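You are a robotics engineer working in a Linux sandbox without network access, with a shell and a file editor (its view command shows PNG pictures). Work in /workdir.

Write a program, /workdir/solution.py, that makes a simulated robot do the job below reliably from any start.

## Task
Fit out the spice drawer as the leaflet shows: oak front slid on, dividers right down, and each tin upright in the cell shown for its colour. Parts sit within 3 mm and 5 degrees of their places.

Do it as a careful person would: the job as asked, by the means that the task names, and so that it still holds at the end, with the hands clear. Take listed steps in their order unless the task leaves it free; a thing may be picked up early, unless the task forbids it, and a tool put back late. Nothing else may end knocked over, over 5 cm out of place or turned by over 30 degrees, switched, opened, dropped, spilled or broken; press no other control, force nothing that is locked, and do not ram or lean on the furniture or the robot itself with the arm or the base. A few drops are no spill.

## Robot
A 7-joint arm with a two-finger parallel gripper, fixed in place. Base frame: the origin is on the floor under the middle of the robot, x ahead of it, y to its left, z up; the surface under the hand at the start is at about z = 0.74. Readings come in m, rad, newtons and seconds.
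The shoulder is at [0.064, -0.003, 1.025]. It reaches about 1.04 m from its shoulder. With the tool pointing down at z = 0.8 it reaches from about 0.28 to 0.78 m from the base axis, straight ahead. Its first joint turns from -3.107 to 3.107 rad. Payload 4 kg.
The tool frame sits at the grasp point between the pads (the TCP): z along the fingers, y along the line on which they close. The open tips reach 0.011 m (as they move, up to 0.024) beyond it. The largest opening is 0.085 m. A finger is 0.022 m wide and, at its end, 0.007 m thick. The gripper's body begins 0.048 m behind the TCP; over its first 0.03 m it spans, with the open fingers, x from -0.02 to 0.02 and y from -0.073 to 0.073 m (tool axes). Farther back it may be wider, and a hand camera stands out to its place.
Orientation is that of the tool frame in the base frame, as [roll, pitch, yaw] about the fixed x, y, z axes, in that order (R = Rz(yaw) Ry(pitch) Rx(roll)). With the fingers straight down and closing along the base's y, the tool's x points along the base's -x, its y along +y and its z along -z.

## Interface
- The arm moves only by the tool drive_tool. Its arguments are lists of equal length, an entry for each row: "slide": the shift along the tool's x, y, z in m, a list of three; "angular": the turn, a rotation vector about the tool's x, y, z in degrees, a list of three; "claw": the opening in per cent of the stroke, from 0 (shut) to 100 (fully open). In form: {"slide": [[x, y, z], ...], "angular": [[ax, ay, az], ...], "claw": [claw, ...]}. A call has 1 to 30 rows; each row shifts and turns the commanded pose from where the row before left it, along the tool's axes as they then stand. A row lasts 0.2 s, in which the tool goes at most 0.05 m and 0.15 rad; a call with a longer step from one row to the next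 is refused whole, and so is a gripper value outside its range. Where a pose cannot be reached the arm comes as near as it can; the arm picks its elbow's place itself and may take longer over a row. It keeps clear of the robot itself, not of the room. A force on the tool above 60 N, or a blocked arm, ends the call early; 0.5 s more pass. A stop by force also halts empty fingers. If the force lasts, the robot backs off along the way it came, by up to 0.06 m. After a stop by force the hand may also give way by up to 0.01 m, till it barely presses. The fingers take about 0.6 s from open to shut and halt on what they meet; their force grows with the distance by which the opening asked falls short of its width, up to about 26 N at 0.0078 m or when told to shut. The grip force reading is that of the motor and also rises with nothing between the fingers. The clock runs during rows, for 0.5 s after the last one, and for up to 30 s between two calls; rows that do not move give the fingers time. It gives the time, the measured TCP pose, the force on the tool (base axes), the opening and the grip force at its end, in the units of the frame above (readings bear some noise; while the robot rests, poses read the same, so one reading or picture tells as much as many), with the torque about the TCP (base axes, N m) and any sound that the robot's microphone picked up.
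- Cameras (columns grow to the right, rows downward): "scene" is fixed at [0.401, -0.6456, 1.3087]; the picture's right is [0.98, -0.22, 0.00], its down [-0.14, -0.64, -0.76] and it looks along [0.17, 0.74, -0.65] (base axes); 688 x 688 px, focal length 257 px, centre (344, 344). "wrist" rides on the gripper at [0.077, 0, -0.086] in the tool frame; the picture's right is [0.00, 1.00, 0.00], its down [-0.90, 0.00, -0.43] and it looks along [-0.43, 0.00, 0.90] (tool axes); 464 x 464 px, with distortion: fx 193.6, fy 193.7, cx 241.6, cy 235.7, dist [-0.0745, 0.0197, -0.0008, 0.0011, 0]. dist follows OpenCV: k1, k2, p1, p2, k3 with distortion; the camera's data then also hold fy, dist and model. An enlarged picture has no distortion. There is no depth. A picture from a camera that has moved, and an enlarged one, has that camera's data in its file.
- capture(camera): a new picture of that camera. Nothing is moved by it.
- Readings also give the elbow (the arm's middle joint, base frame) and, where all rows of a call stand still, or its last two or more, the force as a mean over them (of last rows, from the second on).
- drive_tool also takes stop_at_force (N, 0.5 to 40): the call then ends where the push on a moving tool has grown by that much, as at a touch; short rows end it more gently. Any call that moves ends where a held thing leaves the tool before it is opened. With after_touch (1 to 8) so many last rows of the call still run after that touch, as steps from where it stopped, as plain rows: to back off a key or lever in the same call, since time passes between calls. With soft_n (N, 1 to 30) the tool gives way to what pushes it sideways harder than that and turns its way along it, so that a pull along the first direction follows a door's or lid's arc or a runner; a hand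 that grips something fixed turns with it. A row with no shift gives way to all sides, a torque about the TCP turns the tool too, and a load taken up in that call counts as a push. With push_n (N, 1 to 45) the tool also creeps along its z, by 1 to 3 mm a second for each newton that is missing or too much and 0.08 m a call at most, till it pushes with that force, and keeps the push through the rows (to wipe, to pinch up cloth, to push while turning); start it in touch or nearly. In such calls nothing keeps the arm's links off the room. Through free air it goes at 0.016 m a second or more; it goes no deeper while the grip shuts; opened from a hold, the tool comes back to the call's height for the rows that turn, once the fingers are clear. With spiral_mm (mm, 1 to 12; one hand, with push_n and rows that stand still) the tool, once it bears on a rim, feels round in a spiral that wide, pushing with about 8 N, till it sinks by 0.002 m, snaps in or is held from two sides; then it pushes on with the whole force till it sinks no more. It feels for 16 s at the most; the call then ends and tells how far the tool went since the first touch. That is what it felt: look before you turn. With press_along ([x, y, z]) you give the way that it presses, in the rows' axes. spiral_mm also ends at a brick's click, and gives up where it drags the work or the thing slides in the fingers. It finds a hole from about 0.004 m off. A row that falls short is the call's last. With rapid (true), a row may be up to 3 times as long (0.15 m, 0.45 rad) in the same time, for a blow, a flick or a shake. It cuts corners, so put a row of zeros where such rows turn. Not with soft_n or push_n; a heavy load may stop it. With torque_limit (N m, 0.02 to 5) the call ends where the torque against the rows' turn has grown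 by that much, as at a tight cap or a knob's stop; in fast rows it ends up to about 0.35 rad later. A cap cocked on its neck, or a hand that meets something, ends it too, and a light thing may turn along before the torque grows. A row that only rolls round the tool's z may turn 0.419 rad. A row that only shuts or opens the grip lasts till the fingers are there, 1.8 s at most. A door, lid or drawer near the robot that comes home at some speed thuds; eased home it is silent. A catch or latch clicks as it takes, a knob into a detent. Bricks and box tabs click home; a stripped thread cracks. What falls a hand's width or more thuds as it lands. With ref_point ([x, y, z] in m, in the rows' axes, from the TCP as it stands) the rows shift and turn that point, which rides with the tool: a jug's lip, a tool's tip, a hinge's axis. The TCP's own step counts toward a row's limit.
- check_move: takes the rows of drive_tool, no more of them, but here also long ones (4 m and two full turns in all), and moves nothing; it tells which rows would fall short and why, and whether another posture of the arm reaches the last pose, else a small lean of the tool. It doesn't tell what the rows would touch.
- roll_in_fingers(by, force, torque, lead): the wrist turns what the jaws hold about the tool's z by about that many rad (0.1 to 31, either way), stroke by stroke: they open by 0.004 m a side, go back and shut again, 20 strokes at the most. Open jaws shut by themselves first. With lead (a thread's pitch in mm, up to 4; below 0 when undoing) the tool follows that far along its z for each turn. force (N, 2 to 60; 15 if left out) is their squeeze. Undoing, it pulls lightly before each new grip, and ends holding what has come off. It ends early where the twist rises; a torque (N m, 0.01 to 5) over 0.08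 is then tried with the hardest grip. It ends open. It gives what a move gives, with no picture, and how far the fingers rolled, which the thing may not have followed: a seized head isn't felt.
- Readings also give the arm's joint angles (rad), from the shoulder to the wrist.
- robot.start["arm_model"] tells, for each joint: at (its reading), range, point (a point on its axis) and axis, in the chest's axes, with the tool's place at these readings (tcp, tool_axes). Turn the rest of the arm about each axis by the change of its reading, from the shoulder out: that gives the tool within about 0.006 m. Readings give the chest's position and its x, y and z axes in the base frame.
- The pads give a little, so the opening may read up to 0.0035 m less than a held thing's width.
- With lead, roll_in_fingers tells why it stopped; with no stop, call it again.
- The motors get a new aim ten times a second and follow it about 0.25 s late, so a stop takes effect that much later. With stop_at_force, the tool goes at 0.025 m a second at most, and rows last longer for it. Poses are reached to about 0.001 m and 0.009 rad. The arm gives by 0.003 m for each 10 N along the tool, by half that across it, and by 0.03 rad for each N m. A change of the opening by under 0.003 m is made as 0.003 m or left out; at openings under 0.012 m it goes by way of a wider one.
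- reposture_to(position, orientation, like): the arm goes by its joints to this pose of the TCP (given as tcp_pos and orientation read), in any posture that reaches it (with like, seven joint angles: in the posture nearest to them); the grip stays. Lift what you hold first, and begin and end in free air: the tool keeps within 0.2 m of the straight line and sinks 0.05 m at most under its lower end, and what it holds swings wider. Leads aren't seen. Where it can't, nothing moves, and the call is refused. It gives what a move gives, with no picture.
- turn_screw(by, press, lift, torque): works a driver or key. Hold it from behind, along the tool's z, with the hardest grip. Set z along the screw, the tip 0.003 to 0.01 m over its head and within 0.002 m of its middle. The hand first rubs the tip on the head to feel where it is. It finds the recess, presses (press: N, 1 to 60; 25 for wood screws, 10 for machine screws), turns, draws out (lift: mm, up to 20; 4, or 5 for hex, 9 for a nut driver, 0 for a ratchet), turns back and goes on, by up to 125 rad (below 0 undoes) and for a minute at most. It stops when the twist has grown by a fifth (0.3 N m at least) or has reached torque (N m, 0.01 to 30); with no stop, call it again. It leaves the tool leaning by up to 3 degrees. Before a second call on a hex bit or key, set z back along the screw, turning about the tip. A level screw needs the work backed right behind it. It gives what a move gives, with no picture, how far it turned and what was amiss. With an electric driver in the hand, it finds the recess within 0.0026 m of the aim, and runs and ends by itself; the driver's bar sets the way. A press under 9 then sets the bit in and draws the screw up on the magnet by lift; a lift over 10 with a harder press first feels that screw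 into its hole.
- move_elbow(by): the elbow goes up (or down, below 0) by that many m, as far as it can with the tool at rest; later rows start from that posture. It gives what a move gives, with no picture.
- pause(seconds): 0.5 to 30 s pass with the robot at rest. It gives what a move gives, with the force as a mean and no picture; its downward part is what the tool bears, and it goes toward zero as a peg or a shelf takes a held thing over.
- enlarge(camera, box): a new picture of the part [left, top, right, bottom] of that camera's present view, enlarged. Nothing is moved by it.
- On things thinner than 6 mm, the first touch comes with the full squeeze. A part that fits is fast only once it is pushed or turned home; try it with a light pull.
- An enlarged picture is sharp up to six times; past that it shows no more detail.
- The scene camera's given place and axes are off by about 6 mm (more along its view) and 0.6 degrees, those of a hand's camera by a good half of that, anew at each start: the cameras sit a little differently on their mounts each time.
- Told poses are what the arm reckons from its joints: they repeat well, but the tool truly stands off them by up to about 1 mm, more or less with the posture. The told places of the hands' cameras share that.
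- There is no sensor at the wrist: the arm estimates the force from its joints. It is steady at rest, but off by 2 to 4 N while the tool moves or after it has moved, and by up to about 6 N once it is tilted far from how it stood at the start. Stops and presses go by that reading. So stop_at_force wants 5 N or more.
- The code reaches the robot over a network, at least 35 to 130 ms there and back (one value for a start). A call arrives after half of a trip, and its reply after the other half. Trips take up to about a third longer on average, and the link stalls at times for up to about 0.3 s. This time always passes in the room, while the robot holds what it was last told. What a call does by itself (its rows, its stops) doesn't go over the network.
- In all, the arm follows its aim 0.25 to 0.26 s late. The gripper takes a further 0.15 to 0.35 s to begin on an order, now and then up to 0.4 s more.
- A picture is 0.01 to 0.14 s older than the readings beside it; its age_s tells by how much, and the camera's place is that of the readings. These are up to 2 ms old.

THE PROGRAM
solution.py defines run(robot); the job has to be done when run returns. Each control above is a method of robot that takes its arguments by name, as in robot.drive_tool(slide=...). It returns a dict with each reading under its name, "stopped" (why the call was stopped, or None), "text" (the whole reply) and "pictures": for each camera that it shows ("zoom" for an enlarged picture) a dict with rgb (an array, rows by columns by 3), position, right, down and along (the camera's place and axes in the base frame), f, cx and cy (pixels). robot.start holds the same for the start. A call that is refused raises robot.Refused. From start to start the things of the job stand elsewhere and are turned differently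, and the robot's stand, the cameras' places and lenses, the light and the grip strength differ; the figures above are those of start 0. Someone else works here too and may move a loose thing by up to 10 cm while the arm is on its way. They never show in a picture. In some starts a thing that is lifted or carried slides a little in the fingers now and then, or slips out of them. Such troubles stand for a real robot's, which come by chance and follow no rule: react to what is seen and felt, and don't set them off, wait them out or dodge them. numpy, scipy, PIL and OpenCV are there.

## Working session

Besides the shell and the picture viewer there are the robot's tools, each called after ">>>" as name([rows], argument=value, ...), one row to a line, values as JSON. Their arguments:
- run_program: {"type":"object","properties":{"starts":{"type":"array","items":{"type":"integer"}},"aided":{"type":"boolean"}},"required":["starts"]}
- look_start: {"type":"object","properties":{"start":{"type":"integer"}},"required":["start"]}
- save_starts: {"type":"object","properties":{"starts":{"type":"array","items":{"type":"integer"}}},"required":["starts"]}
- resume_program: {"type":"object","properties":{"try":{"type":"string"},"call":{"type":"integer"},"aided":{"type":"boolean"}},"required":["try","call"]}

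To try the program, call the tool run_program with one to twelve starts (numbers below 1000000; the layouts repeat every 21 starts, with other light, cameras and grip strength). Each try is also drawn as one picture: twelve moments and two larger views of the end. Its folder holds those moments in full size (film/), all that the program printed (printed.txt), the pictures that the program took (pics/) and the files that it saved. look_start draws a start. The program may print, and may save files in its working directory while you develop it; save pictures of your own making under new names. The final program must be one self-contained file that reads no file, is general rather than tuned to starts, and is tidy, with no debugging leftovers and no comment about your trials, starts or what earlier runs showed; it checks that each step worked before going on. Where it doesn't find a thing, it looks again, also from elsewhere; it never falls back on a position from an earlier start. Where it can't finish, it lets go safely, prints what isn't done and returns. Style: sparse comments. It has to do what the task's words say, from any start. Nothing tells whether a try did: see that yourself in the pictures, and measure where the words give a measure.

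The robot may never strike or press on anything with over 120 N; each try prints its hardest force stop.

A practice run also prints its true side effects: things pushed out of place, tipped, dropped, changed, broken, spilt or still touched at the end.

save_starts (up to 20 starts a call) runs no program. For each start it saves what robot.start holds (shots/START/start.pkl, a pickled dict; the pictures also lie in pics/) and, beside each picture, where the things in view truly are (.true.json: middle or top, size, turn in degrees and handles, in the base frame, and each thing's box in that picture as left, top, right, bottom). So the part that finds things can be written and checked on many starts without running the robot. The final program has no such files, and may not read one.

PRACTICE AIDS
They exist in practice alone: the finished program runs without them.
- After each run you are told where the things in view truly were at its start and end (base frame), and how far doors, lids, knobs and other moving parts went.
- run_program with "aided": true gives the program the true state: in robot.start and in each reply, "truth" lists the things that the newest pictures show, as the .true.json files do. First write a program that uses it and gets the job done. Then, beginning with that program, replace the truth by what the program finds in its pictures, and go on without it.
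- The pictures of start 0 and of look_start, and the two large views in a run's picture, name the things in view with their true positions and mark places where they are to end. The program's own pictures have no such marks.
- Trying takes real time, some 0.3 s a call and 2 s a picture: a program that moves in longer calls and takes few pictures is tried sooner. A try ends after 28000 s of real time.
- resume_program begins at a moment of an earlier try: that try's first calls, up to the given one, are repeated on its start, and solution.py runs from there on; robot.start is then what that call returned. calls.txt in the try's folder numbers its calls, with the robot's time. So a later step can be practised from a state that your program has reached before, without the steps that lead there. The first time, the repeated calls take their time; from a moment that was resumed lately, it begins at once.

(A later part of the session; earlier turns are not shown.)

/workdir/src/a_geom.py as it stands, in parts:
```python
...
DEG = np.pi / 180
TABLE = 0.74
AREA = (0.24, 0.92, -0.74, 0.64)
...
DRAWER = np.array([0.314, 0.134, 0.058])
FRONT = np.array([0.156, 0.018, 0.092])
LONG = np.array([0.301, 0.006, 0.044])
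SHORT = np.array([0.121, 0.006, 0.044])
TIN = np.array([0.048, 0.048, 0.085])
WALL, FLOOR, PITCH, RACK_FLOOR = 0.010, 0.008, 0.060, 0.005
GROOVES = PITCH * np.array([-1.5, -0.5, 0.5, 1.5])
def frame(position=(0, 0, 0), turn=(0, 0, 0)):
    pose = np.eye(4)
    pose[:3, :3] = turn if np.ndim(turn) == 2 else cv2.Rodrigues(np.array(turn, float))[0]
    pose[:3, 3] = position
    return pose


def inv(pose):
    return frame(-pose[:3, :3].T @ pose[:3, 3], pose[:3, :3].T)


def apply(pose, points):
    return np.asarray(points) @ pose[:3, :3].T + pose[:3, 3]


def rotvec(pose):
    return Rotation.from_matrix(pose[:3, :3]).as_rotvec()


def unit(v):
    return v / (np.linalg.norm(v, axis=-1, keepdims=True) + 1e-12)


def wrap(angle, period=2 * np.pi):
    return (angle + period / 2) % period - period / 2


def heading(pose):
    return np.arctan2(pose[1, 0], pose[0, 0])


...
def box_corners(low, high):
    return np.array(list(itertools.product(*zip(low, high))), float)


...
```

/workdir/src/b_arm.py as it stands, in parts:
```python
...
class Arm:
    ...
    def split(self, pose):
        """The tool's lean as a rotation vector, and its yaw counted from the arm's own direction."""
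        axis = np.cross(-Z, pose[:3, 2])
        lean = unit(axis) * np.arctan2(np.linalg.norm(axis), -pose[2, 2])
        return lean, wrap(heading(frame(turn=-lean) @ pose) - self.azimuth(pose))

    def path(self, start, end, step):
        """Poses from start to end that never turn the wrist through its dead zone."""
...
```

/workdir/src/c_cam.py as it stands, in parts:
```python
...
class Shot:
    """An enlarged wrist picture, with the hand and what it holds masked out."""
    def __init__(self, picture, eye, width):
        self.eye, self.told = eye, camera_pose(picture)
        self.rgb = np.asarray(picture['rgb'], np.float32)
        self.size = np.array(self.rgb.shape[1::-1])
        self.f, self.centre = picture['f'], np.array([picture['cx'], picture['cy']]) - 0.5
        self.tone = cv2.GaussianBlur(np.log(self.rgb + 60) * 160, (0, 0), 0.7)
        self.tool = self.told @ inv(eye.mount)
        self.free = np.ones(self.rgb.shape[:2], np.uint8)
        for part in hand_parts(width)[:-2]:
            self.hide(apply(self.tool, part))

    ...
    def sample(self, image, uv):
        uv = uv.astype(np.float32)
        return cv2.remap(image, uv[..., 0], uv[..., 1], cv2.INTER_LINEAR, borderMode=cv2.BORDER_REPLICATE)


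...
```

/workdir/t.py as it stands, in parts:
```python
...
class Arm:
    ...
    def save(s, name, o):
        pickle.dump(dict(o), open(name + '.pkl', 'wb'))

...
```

View /workdir/m.png

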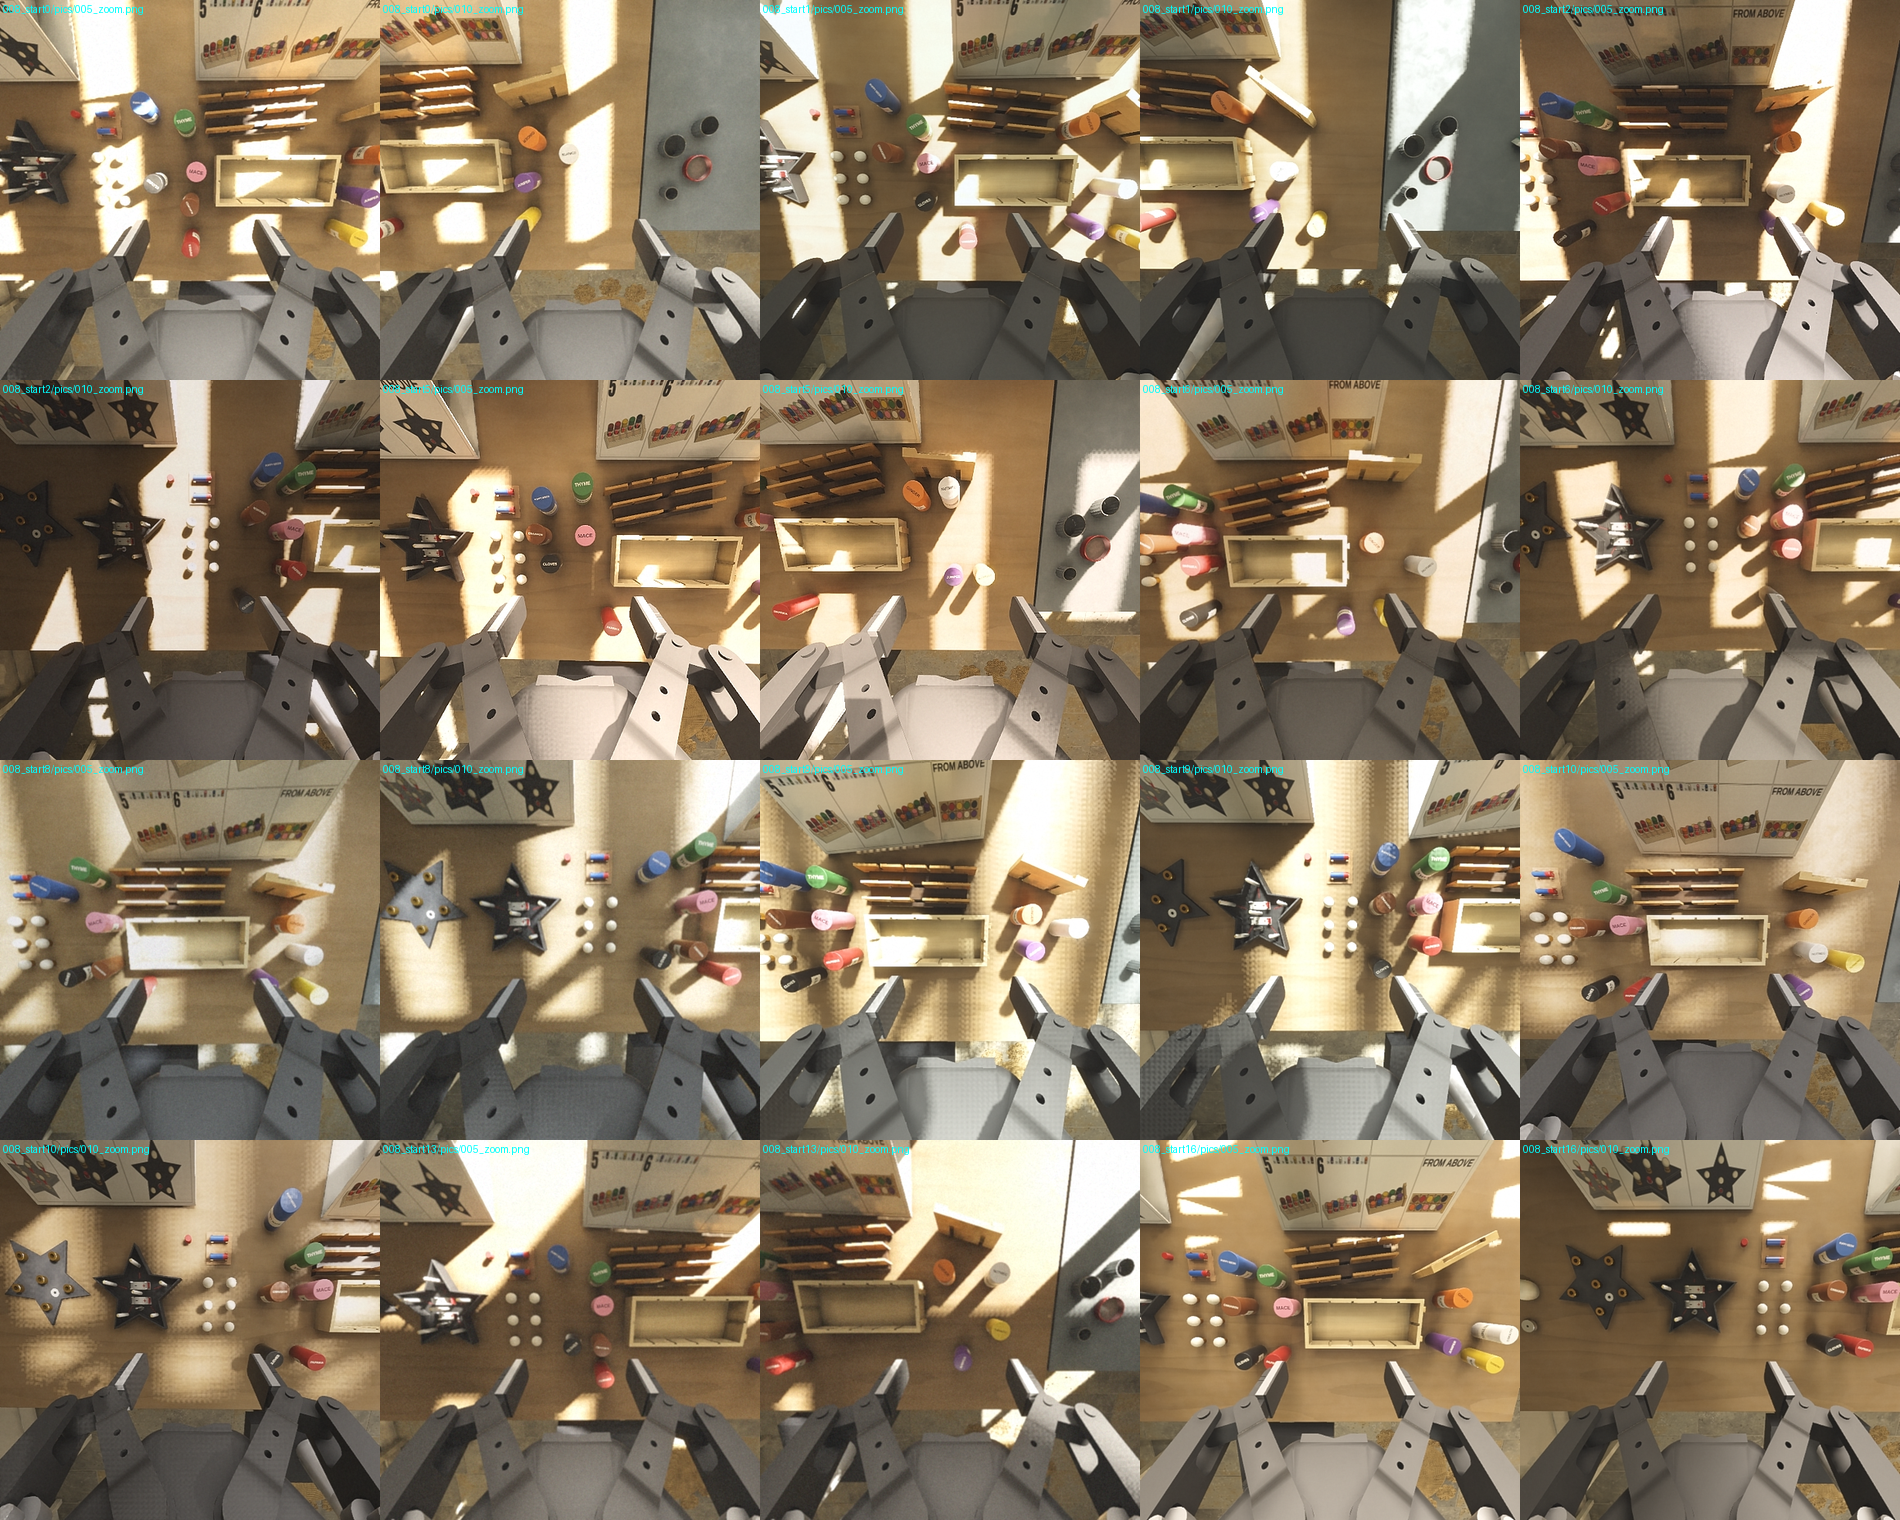

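```bash
cd /workdir; cat > src/d_fit.py <<'E'


class Shape:
    """Points along a part's edges, each with its direction and the normals of the faces that show it."""

    def __init__(self, size, lines, spacing):
        rows = []
        for a, b, *faces in lines:
            a, b = np.array(a, float), np.array(b, float)
            count = max(2, int(np.linalg.norm(b - a) / spacing))
            for s in (np.arange(count) + 0.75) / (count + 0.5):
                rows.append([a + s * (b - a), unit(b - a), faces[0], faces[-1]])
        rows = np.array(rows)
        self.size, self.points, self.along, self.faces = size, rows[:, 0], rows[:, 1], rows[:, 2:]

    def corners(self, margin=0.0):
        return box_corners(self.size * [-0.5, -0.5, -1] - margin, self.size * [0.5, 0.5, 0] + margin)

    def outline(self):
        top = (np.abs(self.points[:, 2]) < 1e-6) & (np.abs(self.along[:, 2]) < 1e-6)
        return self.points[top], self.along[top]

    def seen(self, viewer):
        return (np.einsum('ij,ikj->ik', unit(viewer - self.points), self.faces) > 0.08).any(1)

    def edges(self, viewer):
        seen = self.seen(viewer)
        return self.points[seen], self.along[seen]


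class OpenBox(Shape):
    def seen(self, viewer):
        rays = viewer - self.points
        at_rim = self.points[:, :2] - rays[:, :2] * self.points[:, 2:] / rays[:, 2:]
        room = self.size[:2] / 2 - WALL + 1e-4
        inside = (np.abs(self.points[:, :2]) < room).all(1)
        return super().seen(viewer) & (~inside | (np.abs(at_rim) < room).all(1))


class Cylinder(Shape):
    """A tin, of which so much shows below its top."""

    def __init__(self, showing):
        angles = np.arange(40) * 2 * np.pi / 40
        self.out = np.stack([np.cos(angles), np.sin(angles), 0 * angles], 1)
        self.size, self.showing = TIN, showing
        self.points, self.along = self.out * TIN[0] / 2, np.cross(Z, self.out)

    def edges(self, viewer):
        radius, distance = TIN[0] / 2, np.linalg.norm(viewer[:2])
        facing = self.out @ viewer > radius
        top = facing | (viewer[2] > 0)
        foot = (facing | (viewer[2] < -TIN[2])) & (self.showing >= TIN[2])
        points, along = [self.points[top], self.points[foot] - TIN[2] * Z], [self.along[top], self.along[foot]]
        if distance > 1.5 * radius:
            depths = np.arange(0.004, self.showing - 0.003, 0.005)
            for angle in np.arctan2(viewer[1], viewer[0]) + np.array([1, -1]) * np.arccos(radius / distance):
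                points.append(radius * np.array([np.cos(angle), np.sin(angle), 0]) - np.outer(depths, Z))
                along.append(np.tile(Z, (len(depths), 1)))
        return np.vstack(points), np.vstack(along)


def mirrored(lines, axes):
    for axis in axes:
        lines = lines + [[np.array(v, float) * (1 - 2 * axis) for v in line] for line in lines]
    return lines


def drawer_shape(rails=True):
    """Its x points to the end with the dovetail rails."""
    (a, b), h, g, deep = DRAWER[:2] / 2, DRAWER[2], 0.0034, 0.004
    c, d = a - WALL, b - WALL
    lines = [[(0, b, 0), (a, b, 0), Z], [(a, 0, 0), (a, b, 0), Z], [(c, g, 0), (c, d, 0), Z],
             [(c, g, 0), (c + deep, g, 0), Z], [(c, g, -0.001), (c, g, -0.045), -X],
             [(a, b, 0), (a, b, -h), X, Y], [(0, d, 0), (GROOVES[2] - g, d, 0), Z]]
    for x in GROOVES[2:]:
        lines += [[(x + g, d, 0), (min(x + PITCH - g, c), d, 0), Z], [(x - g, d + deep, 0), (x + g, d + deep, 0), Z]]
        for side in (x - g, x + g):
            lines += [[(side, d, 0), (side, d + deep, 0), Z], [(side, d, -0.001), (side, d, -0.045), -Y]]
    return OpenBox(DRAWER, mirrored(lines, (X, Y)), 0.004)


def rails_shape():
    x, lines = DRAWER[0] / 2 + 0.007, []
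    for y in (0.0322, 0.0478):
        lines.append([(x, y, -0.007), (x, y, -DRAWER[2]), X])
    lines += [[(x, 0.033, -DRAWER[2]), (x, 0.047, -DRAWER[2]), X], [(x - 0.001, 0.034, -0.004), (x - 0.001, 0.046, -0.004), Z]]
    return Shape(DRAWER, mirrored(lines, (Y,)), 0.003)


def front_shape():
    """The dovetail grooves are in its +y face, the finger pull in the other."""
    (a, b), h, pull, back = FRONT[:2] / 2, FRONT[2], 0.05, -0.0025
    lines = [[(0, b, 0), (a, b, 0), Z, Y], [(a, b, 0), (a, -b, 0), Z, X], [(pull, -b, 0), (a, -b, 0), Z, -Y],
             [(pull, -b, 0), (pull, back, 0), Z], [(0, back, 0), (pull, back, 0), Z],
             [(a, b, 0), (a, b, -h), X, Y], [(a, -b, 0), (a, -b, -h), X, -Y],
             [(0, b, -h), (a, b, -h), Y], [(0, -b, -h), (a, -b, -h), -Y], [(a, b, -h), (a, -b, -h), X],
             [(0.034, b, -0.036), (0.046, b, -0.036), Y]]
    lines += [[(x, b, -0.036), (x, b, -h), Y] for x in (0.034, 0.046)]
    return Shape(FRONT, mirrored(lines, (X,)), 0.003)


def divider_shape(size, slots, showing):
    """A board with slots in its top, of which so much shows below that."""
    (a, b), g, mouth, lap = size[:2] / 2, 0.0034, 0.005, size[2] / 2
    ends = [0] + [x + s * mouth for x in slots for s in (-1, 1)] + [a]
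    lines = [[(x0, b, 0), (x1, b, 0), Z, Y] for x0, x1 in zip(ends[::2], ends[1::2])]
    lines += [[(x, 0, 0), (x, b, 0), Z] for x in ends[1:]]
    if showing:
        lines += [[(a, b, 0), (a, b, -showing), X, Y]]
        lines += [[(x + s * g, b, -0.004), (x + s * g, b, -lap), Y] for x in slots for s in (-1, 1)]
    if showing >= size[2]:
        lines += [[(0, b, -size[2]), (a, b, -size[2]), Y, -Z]]
        lines += [] if len(slots) else [[(g, b, -lap), (g, b, -size[2]), Y]]
    return Shape(size, mirrored(lines, (X, Y)), 0.003)


def edge_field(image):
    """Per pixel, a bounded edge strength with twice the direction of the edge's normal as its phase."""
    gx, gy = cv2.Sobel(image, -1, 1, 0, scale=1 / 8), cv2.Sobel(image, -1, 0, 1, scale=1 / 8)
    tensor = np.dstack([(gx * gx - gy * gy).sum(2), 2 * (gx * gy).sum(2)])
    power = np.linalg.norm(tensor, axis=2, keepdims=True)
    return tensor / (power + 1e-6) * power / (power + 6 * np.sqrt(power) + 12)


def plane_field(shots, area, height, cell):
    """The shots' mean edge field on a level plane, with the plane's points."""
    xs, ys = np.arange(area[0], area[1], cell), np.arange(area[2], area[3], cell)
    grid = np.dstack([*np.meshgrid(xs, ys), np.full((len(ys), len(xs)), height)])
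    total, weights = 0, 0
    for shot in shots:
        uv = shot.pixels(grid)
        rays = shot.pose[:3, 3] - grid
        shows = cv2.erode(shot.shows(uv).astype(np.uint8), np.ones((3, 3), np.uint8))
        weight = (shows * unit(rays)[..., 2] ** 3).astype(np.float32)[..., None]
        blur = cell * shot.f / rays[0, 0, 2] / 2.5
        tone = cv2.GaussianBlur(shot.tone, (0, 0), blur) if blur > 0.6 else shot.tone
        total, weights = total + edge_field(shot.sample(tone, uv)) * weight, weights + weight
    return cv2.GaussianBlur(total / (weights + 0.25), (0, 0), 0.6), grid


def search(shots, shape, area, height, yaws, count, cell=0.002, apart=0.02):
    """The level poses at which the shape's top outline matches best."""
    points, along = shape.outline()
    half = int(np.linalg.norm(points[:, :2], axis=1).max() / cell) + 2
    pad = half * cell
    field, grid = plane_field(shots, np.add(area, [-pad, pad, -pad, pad]), height, cell)
    best, best_yaw = np.full(grid.shape[:2], -1, np.float32), np.zeros(grid.shape[:2])
    for yaw in yaws:
        turn = frame(turn=yaw * Z)
        cols, rows = (apply(turn, points)[:, :2] / cell + half).T
        normal = 2 * (np.arctan2(along[:, 1], along[:, 0]) + yaw + np.pi / 2)
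        score = 0
        for channel, value in enumerate((np.cos(normal), np.sin(normal))):
            kernel = np.zeros((2 * half + 1, 2 * half + 1), np.float32)
            for dr, dc in itertools.product((0, 1), repeat=2):
                share = np.abs(1 - dr - rows % 1) * np.abs(1 - dc - cols % 1)
                np.add.at(kernel, (rows.astype(int) + dr, cols.astype(int) + dc), value * share / len(points))
            score = score + cv2.filter2D(field[..., channel], -1, kernel, borderType=cv2.BORDER_CONSTANT)
        best_yaw[score > best] = yaw
        best = np.maximum(best, score)
    best, best_yaw, grid = (a[half:-half, half:-half].copy() for a in (best, best_yaw, grid))
    poses = []
    for _ in range(count):
        row, col = np.unravel_index(best.argmax(), best.shape)
        if best[row, col] <= 0:
            break
        poses.append(frame(grid[row, col], best_yaw[row, col] * Z))
        cv2.circle(best, (int(col), int(row)), int(apart / cell), -1, -1)
    return poses


def project_edges(shot, shape, pose):
    """The shape's edge points that the shot shows: in the part's frame, as pixels, and their normals there."""
    points, along = shape.edges(apply(inv(pose), shot.pose[:3, 3]))
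    uv = shot.pixels(apply(pose, points))
    step = shot.pixels(apply(pose, points + 1e-4 * along)) - uv
    scale = shot.f / np.maximum(apply(inv(shot.pose) @ pose, points)[:, 2], 0.004)
    keep = shot.shows(uv) & (np.linalg.norm(step, axis=1) > 0.2e-4 * scale)
    return points[keep], uv[keep], unit(step[keep])[:, ::-1] * [1, -1], scale[keep]


def nearest_edges(shot, uv, normals, reach):
    """For each point, how far along its normal the picture's edge lies, and how much to trust that."""
    steps = np.arange(-np.ceil(reach) - 1.5, np.ceil(reach) + 1.6, 0.5)
    line = uv[:, None] + steps[:, None] * normals[:, None]
    sideways = normals[:, None, ::-1] * [1, -1]
    strips = np.array([shot.sample(shot.smooth, line + k * sideways) for k in (-2, 0, 2)])
    profile = strips.mean(0)
    slope = np.linalg.norm(profile[:, 2:] - profile[:, :-2], axis=2)
    across = np.linalg.norm(strips[2] - strips[0], axis=2)[:, 2:-2] / 4
    left, middle, right = slope[:, :-2], slope[:, 1:-1], slope[:, 2:]
    strength = np.clip(middle - 2 * across - 1.5, 0, None) * (middle >= left) * (middle >= right)
    trust = strength / (strength + 4)
    k = (np.sqrt(strength) * np.exp(-(steps[2:-2] / reach) ** 2)).argmax(1)
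    left, middle, right, trust = (a[np.arange(len(uv)), k] for a in (left, middle, right, trust))
    return steps[2:-2][k] + np.clip(0.25 * (left - right) / np.minimum(left - 2 * middle + right, -1e-6), -0.5, 0.5), trust


def fit(shots, shape, pose, slack, reaches=(0.004, 0.002, 0.001, 0.001), calibrate=False):
    """Pulls the pose onto the pictures' edges; slack is its leeway along and about its own axes."""
    eye, start = shots[0].eye, pose
    prior = np.r_[slack, np.array([0.003] * 3 + [0.006] * 3) if calibrate else np.zeros(6)].clip(1e-7) ** -2
    for reach in reaches:
        found = []
        for shot in shots:
            points, uv, normals, scale = project_edges(shot, shape, pose)
            if len(points) >= 6:
                pixels = np.clip(reach * np.median(scale), 1.5, 30)
                shift, trust = nearest_edges(shot, uv, normals, pixels)
                found.append((shot, points, uv + shift[:, None] * normals, normals, trust, max(pixels / 3, 0.5)))
        for _ in range(3):
            hessian = np.diag(prior)
            moved = inv(start) @ pose
            gradient = prior * np.r_[moved[:3, 3], rotvec(moved), eye.offset[:3, 3], rotvec(eye.offset)] * np.repeat([1, calibrate], 6)
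            for shot, points, targets, normals, trust, spread in found:
                seen = inv(shot.pose) @ pose
                q = apply(seen, points)
                miss = ((shot.pixels(apply(pose, points)) - targets) * normals).sum(1)
                pull = np.c_[normals, -(normals * q[:, :2]).sum(1) / q[:, 2]] * shot.f / q[:, 2:]
                own = pull @ seen[:3, :3]
                jacobian = np.c_[own, np.cross(points, own), -pull, -np.cross(q, pull)]
                weight = trust / (1 + (miss / spread) ** 2) ** 2 / (3 * spread) ** 2
                hessian += jacobian.T @ (jacobian * weight[:, None])
                gradient += jacobian.T @ (weight * miss)
            change = -np.linalg.solve(hessian, gradient)
            pose = pose @ frame(change[:3], change[3:6])
            if calibrate:
                eye.offset = eye.offset @ frame(change[6:9], change[9:])
    return pose


def support(shots, shape, pose):
    """The share of the shape's visible edges that the pictures bear out."""
    total, count = 0.0, 12
    for shot in shots:
        points, uv, normals, scale = project_edges(shot, shape, pose)
        if len(points) >= 6:
            near = max(0.8, 0.0005 * np.median(scale))
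            shift, trust = nearest_edges(shot, uv, normals, 2 * near)
            total, count = total + (trust * np.exp(-0.5 * (shift / near) ** 2)).sum(), count + len(points)
    return total / count


def best_fit(shots, shape, poses, slack, **options):
    """The best supported of these poses once fitted, and its support."""
    fits = [fit(shots, shape, pose, slack, **options) for pose in poses]
    return max(((pose, support(shots, shape, pose)) for pose in fits), key=lambda f: f[1], default=(None, 0.0))


ON_TABLE = (0.01, 0.01, 0.0005, 0, 0, 0.1)
DRAWER_SHAPE, RAILS_SHAPE, FRONT_SHAPE = drawer_shape(), rails_shape(), front_shape()
TIN_SHAPE, TIN_TOP_SHAPE = Cylinder(TIN[2]), Cylinder(0.03)
E
sed -i 's|        self.tone = cv2.GaussianBlur(np.log(self.rgb + 60) \* 160, (0, 0), 0.7)|        self.smooth = cv2.GaussianBlur(self.rgb, (0, 0), 0.7)\n        self.tone = np.log(self.smooth + 60) * 160|' src/c_cam.py
cat > off.py <<'E'
"""offline helpers: rebuild Shots from a run folder"""
import pickle,glob,json,sys,re,time,types,os
import numpy as np,cv2
from PIL import Image
exec(''.join(open(f).read() for f in ['src/a_geom.py']+sorted(glob.glob('src/[b-y]_*.py'))))
np.set_printoptions(precision=4,suppress=True,linewidth=220)
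def log(*a): pass
def tag(*a): pass
def load(run,useoff=False,tags=None,ns=None):
    R=[];f=open(run+'/shots.pkl','rb')
    while 1:
        try:R.append(pickle.load(f))
        except EOFError:break
    fs=[p for p in sorted(glob.glob(run+'/pics/*zoom.png'),key=lambda p:int(os.path.basename(p).split('_')[0]))]
    fs=fs[len(fs)-len(R):]
    eye=types.SimpleNamespace(mount=R[0]['mount'],offset=R[-1]['offset'].copy() if useoff else np.eye(4))
    out=[]
    for r,p in zip(R,fs):
        if tags and not any(r['tag'].startswith(t) for t in tags): continue
        if ns and r['n'] not in ns: continue
        r['rgb']=np.array(Image.open(p).convert('RGB')); s=Shot(r,eye,r['width']); s.tag=r['tag']; s.n=r['n']; s.path=p; s.rec=r; out.append(s)
    return out,eye
def truth(start):
    T={}
    for c in('scene','wrist'):
        for t in json.load(open(f'shots/{start%21}/pics/000_{c}.true.json'))['things']: T[t['name'],tuple(t['centre'])]=t
    return list(T.values())
def startno(run): return int(re.search(r'start(\d+)',run)[1])
def overlay(s,items,sc=1,mask=True):
    im=cv2.resize(s.rgb.astype(np.uint8),None,fx=sc,fy=sc,interpolation=cv2.INTER_CUBIC)
    if mask:
        cs,_=cv2.findContours(cv2.resize(s.free,None,fx=sc,fy=sc),cv2.RETR_LIST,cv2.CHAIN_APPROX_SIMPLE); cv2.drawContours(im,cs,-1,(0,255,255),1)
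    for shape,pose in items:
        for u in project_edges(s,shape,pose)[1]: cv2.circle(im,(int((u[0]+.5)*sc),int((u[1]+.5)*sc)),1,(0,0,255),-1 )
    cv2.putText(im,f'{s.n} {s.tag}',(3,14),0,.5,(0,255,255),1)
    return im
def mont(ims,cols,out='m.png',sz=None):
    if sz: ims=[cv2.resize(i,(sz,sz),interpolation=cv2.INTER_AREA) for i in ims]
    ims=list(ims)
    while len(ims)%cols: ims.append(ims[0]*0)
    Image.fromarray(np.vstack([np.hstack(ims[i:i+cols]) for i in range(0,len(ims),cols)])).save(out)
E
cat > t1.py <<'E'
from off import *
SH=divider_shape(SHORT,[],0.028); LG=divider_shape(LONG,GROOVES[2:],0.028)
for run in sorted(glob.glob('runs/008_*'),key=startno):
    t0=time.time(); S,eye=load(run); sv=S[:4]; T=truth(startno(run))
    c=search(sv,DRAWER_SHAPE,AREA,TABLE+DRAWER[2],np.arange(0,180,1.5)*DEG,3)
    sup=[support(sv,DRAWER_SHAPE,fit(sv,DRAWER_SHAPE,p,ON_TABLE)) for p in c]
    d,s=best_fit(sv,DRAWER_SHAPE,c,ON_TABLE)
    d=fit(S,DRAWER_SHAPE,d,(.01,.01,.001,0,0,.1),(.006,.004,.002,.002,.001,.001),True)
    print(run[-7:],'drawer',d[:3,3],round(heading(d)/DEG,1),np.round(sup,2),round(support(S,DRAWER_SHAPE,d),2),'rails',np.round([support(S,RAILS_SHAPE,d@frame(turn=k*np.pi*Z)) for k in(0,1)],2),'cal',(eye.offset[:3,3]*1e3).round(1),(rotvec(eye.offset)/DEG).round(2),round(time.time()-t0,1))
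    c=search(sv,FRONT_SHAPE,AREA,TABLE+FRONT[2],np.arange(0,360,4)*DEG,12)
    f=[fit(sv,FRONT_SHAPE,p@frame(turn=k*np.pi*Z),ON_TABLE) for p in c for k in (0,1)]; su=np.array([support(sv,FRONT_SHAPE,p) for p in f]); i=np.argsort(-su)
    t=[t for t in T if 'front' in t['name']][0]
    print('    front',[(int(k),round(float(su[k]),2),round(float(np.linalg.norm(f[k][:2,3]-t['centre'][:2])*1e3),1),round(float(wrap(heading(f[k])-(t['yaw']+90)*DEG)/DEG),1)) for k in i[:4]])
    c=search(sv,TIN_SHAPE,AREA,TABLE+TIN[2],[0],30,apart=.03)
    f=[fit(sv,TIN_SHAPE,p,ON_TABLE) for p in c]; su=np.array([support(sv,TIN_SHAPE,p) for p in f])
    tt=np.array([t['centre'][:2] for t in T if 'tin' in t['name']]); e=np.array([np.linalg.norm(tt-p[:2,3],axis=1).min() for p in f])
    print('    tins',np.flatnonzero(e<.005),su[e<.005].round(2),'err',(e[e<.005].max()*1e3).round(1),'false',np.sort(su[e>.005])[::-1][:3].round(2))
    for sh,nm,n in((LG,'long',3),(SH,'short',16)):
        c=search(sv,sh,AREA,TABLE+RACK_FLOOR+LONG[2],np.arange(0,180,1.5)*DEG,n)
        f=[fit(sv,sh,p,ON_TABLE) for p in c]; su=np.array([support(sv,sh,p) for p in f])
        tt=np.array([t['centre'][:2] for t in T if nm in t['name']]); e=np.array([np.linalg.norm(tt-p[:2,3],axis=1).min() for p in f])
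        print('    ',nm,np.flatnonzero(e<.005),su[e<.005].round(2),'false',np.sort(su[e>.005])[::-1][:3].round(2),round(time.time()-t0,1))
E
python3 t1.py
```

```text
_start0 drawer [ 0.5684 -0.06    0.7984] 90.1 [0.51 0.3  0.3 ] 0.62 rails [0.1  0.38] cal [-1.8 -1.9  0.2] [-0.08 -0.12  0.31] 8.9
    front [(6, 0.55, 0.6, -0.1), (7, 0.41, 0.7, 179.9), (20, 0.27, 280.1, -15.5), (10, 0.26, 255.5, -11.3)]
    tins [ 0  1  2  3  4  6  7  8  9 10] [0.68 0.58 0.65 0.52 0.54 0.51 0.37 0.38 0.58 0.41] err 1.6 false [0.31 0.19 0.17]
     long [0] [0.63] false [0.49 0.42] 24.8
     short [0 1 4] [0.66 0.63 0.6 ] false [0.66 0.58 0.55] 30.9
_start1 drawer [ 0.5714 -0.0063  0.7974] 90.0 [0.52 0.34 0.33] 0.54 rails [0.06 0.43] cal [-0.3  0.3 -0.5] [-0.03  0.22 -0.18] 9.5
    front [(2, 0.63, 4.1, 0.3), (3, 0.53, 3.9, -179.7), (0, 0.46, 313.6, -145.1), (4, 0.44, 290.4, -144.6)]
    tins [ 1  2  3  6  8  9 11] [0.66 0.6  0.54 0.57 0.43 0.51 0.35] err 4.8 false [0.5  0.48 0.35]
     long [0] [0.62] false [0.49 0.45] 23.1
     short [0 1 2 3] [0.7  0.72 0.73 0.67] false [0.63 0.58 0.56] 27.8
_start2 drawer [ 0.5679 -0.0598  0.7975] 90.1 [0.53 0.36 0.33] 0.57 rails [0.1  0.25] cal [-4.1 -0.5 -2.3] [-0.06  0.04  0.04] 7.4
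    front [(2, 0.37, 265.4, 170.3), (10, 0.33, 283.1, 171.4), (8, 0.33, 240.4, 170.6), (20, 0.32, 221.8, 171.0)]
    tins [ 0  1  2  3  4  6  7  8  9 11] [0.59 0.42 0.5  0.62 0.52 0.41 0.39 0.41 0.35 0.35] err 2.7 false [0.29 0.22 0.21]
     long [0] [0.54] false [0.42 0.4 ] 20.7
     short [0 2 5 9] [0.76 0.6  0.56 0.5 ] false [0.54 0.53 0.52] 26.9
_start5 drawer [ 0.5687 -0.1091  0.7982] 90.0 [0.5  0.33 0.35] 0.66 rails [0.06 0.43] cal [2.  1.2 1.4] [ 0.05 -0.54 -0.28] 9.3
    front [(12, 0.59, 0.6, -0.2), (13, 0.45, 0.6, 179.8), (0, 0.44, 275.5, -176.3), (6, 0.41, 372.4, -176.5)]
    tins [ 0  1  2  3  4  5  6  7  9 10] [0.68 0.68 0.52 0.63 0.65 0.46 0.45 0.53 0.51 0.5 ] err 1.2 false [0.39 0.2  0.2 ]
     long [0] [0.64] false [0.55 0.51] 21.6
     short [0 1 2 3] [0.75 0.73 0.65 0.68] false [0.63 0.63 0.63] 26.1
_start6 drawer [ 0.5694 -0.004   0.7973] 90.1 [0.56 0.38 0.37] 0.49 rails [0.04 0.29] cal [0.8 0.6 0.1] [0.28 0.13 0.11] 8.4
    front [(0, 0.62, 6.0, 0.4), (1, 0.43, 6.1, -179.7), (8, 0.36, 302.2, 3.7), (2, 0.36, 356.3, -177.7)]
    tins [2 7 8 9] [0.62 0.54 0.47 0.46] err 4.7 false [0.67 0.66 0.65]
     long [] [] false [0.61 0.46 0.45] 23.2
     short [] [] false [0.72 0.7  0.6 ] 28.1
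_start8 drawer [ 0.5678 -0.1102  0.7982] 90.1 [0.35 0.28 0.27] 0.55 rails [0.05 0.34] cal [-0.7  0.4  5.5] [ 0.46 -0.14  0.37] 9.2
    front [(12, 0.51, 0.5, 0.2), (0, 0.39, 289.8, -169.4), (13, 0.39, 0.3, -179.7), (8, 0.39, 272.1, -169.4)]
    tins [ 0  1  2  4  5  6  7  8  9 11] [0.53 0.67 0.54 0.58 0.4  0.42 0.44 0.43 0.42 0.33] err 2.0 false [0.43 0.23 0.19]
     long [0] [0.59] false [0.48 0.47] 22.9
     short [0 1 2 3] [0.72 0.68 0.69 0.64] false [0.58 0.58 0.58] 28.2
_start9 drawer [ 0.5687 -0.0588  0.798 ] 90.1 [0.44 0.31 0.26] 0.57 rails [0.12 0.47] cal [1.2 1.1 3.5] [-0.03  0.12 -0.2 ] 9.3
    front [(6, 0.39, 312.0, -161.0), (0, 0.38, 329.5, -160.8), (10, 0.37, 277.5, -160.8), (2, 0.37, 350.4, -160.5)]
    tins [ 0  1  2  3  4  6  8  9 11 13] [0.65 0.5  0.39 0.66 0.52 0.51 0.44 0.4  0.36 0.49] err 2.3 false [0.35 0.25 0.24]
     long [0] [0.56] false [0.44 0.43] 29.0
     short [0 1 2 3] [0.7  0.71 0.63 0.68] false [0.55 0.54 0.54] 36.5
start10 drawer [ 0.5685 -0.1098  0.7977] 90.1 [0.5  0.35 0.35] 0.68 rails [0.07 0.43] cal [ 0.9  1.7 -5. ] [ 0.01 -0.15 -0.21] 10.9
    front [(16, 0.41, 364.2, 7.0), (4, 0.4, 306.4, -174.0), (0, 0.39, 328.4, -173.2), (22, 0.39, 385.7, -172.7)]
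    tins [ 0  1  2  3  5  6  7  8  9 10] [0.65 0.5  0.64 0.53 0.57 0.52 0.48 0.45 0.52 0.48] err 1.9 false [0.39 0.24 0.22]
     long [0] [0.61] false [0.5  0.38] 27.7
     short [0 1 2 3] [0.77 0.76 0.71 0.71] false [0.68 0.6  0.6 ] 34.0
start13 drawer [ 0.5677 -0.1598  0.7975] 90.0 [0.42 0.31 0.3 ] 0.62 rails [0.07 0.15] cal [ 1.  -3.6 -4.9] [-0.22  0.21  0.27] 12.5
    front [(10, 0.34, 366.7, -164.5), (14, 0.33, 391.8, -164.2), (22, 0.33, 297.8, -164.2), (8, 0.32, 347.3, -164.5)]
    tins [ 0  1  2  3  4  5  6  7  9 10] [0.59 0.39 0.56 0.34 0.42 0.35 0.51 0.42 0.29 0.28] err 1.4 false [0.32 0.18 0.15]
     long [0] [0.51] false [0.37 0.28] 30.1
     short [0 1 2 3] [0.57 0.64 0.54 0.56] false [0.52 0.51 0.48] 36.4
start16 drawer [ 0.5632 -0.2055  0.798 ] 90.0 [0.48 0.37 0.35] 0.64 rails [0.11 0.35] cal [-2.8 -1.5 -6.2] [-0.11  0.08 -0.19] 9.9
    front [(0, 0.6, 7.5, 0.1), (1, 0.5, 7.6, -179.9), (2, 0.4, 234.3, 150.9), (22, 0.4, 188.9, 149.6)]Traceback (most recent call last):
  File "/workdir/t1.py", line 17, in <module>
    print('    tins',np.flatnonzero(e<.005),su[e<.005].round(2),'err',(e[e<.005].max()*1e3).round(1),'false',np.sort(su[e>.005])[::-1][:3].round(2))
                                                                       ~~~~~~~~~~~~~^^
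    return umr_maximum(a, axis, None, out, keepdims, initial, where)
ValueError: zero-size array to reduction operation maximum which has no identity
```

```bash
cd /workdir; cat > t2.py <<'E'
from off import *
NAMES=['cinnamon','paprika','turmeric','thyme','cloves','ginger','poppy','mace','nutmeg','juniper']
rows={n:[] for n in NAMES}
for run in sorted(glob.glob('runs/008_*'),key=startno):
    S,eye=load(run); T=truth(startno(run))
    for t in T:
        n=t['name'].split()[0]
        if n not in NAMES: continue
        p=fit(S[:4],TIN_SHAPE,frame([*t['centre'][:2],.825]),ON_TABLE); ims=[]
        for s in S[:4]:
            c=apply(p,[0,0,-.03]); uv=s.pixels(c)
            if s.shows(s.pixels(apply(p,TIN_SHAPE.points))).all():
                ims.append((np.linalg.norm(s.pose[:2,3]-p[:2,3]),cv2.resize(cv2.getRectSubPix(s.rgb,(52,52),tuple(map(float,uv))),(90,90)).astype(np.uint8)))
        ims.sort(key=lambda x:x[0]); ims=[i[1] for i in ims]+[np.zeros((90,90,3),np.uint8)]*2
        rows[n]+=ims[:2]
Image.fromarray(np.vstack([np.hstack(rows[n]) for n in NAMES])).save('m.png')
E
python3 t2.py
```

```text
(no output)
```

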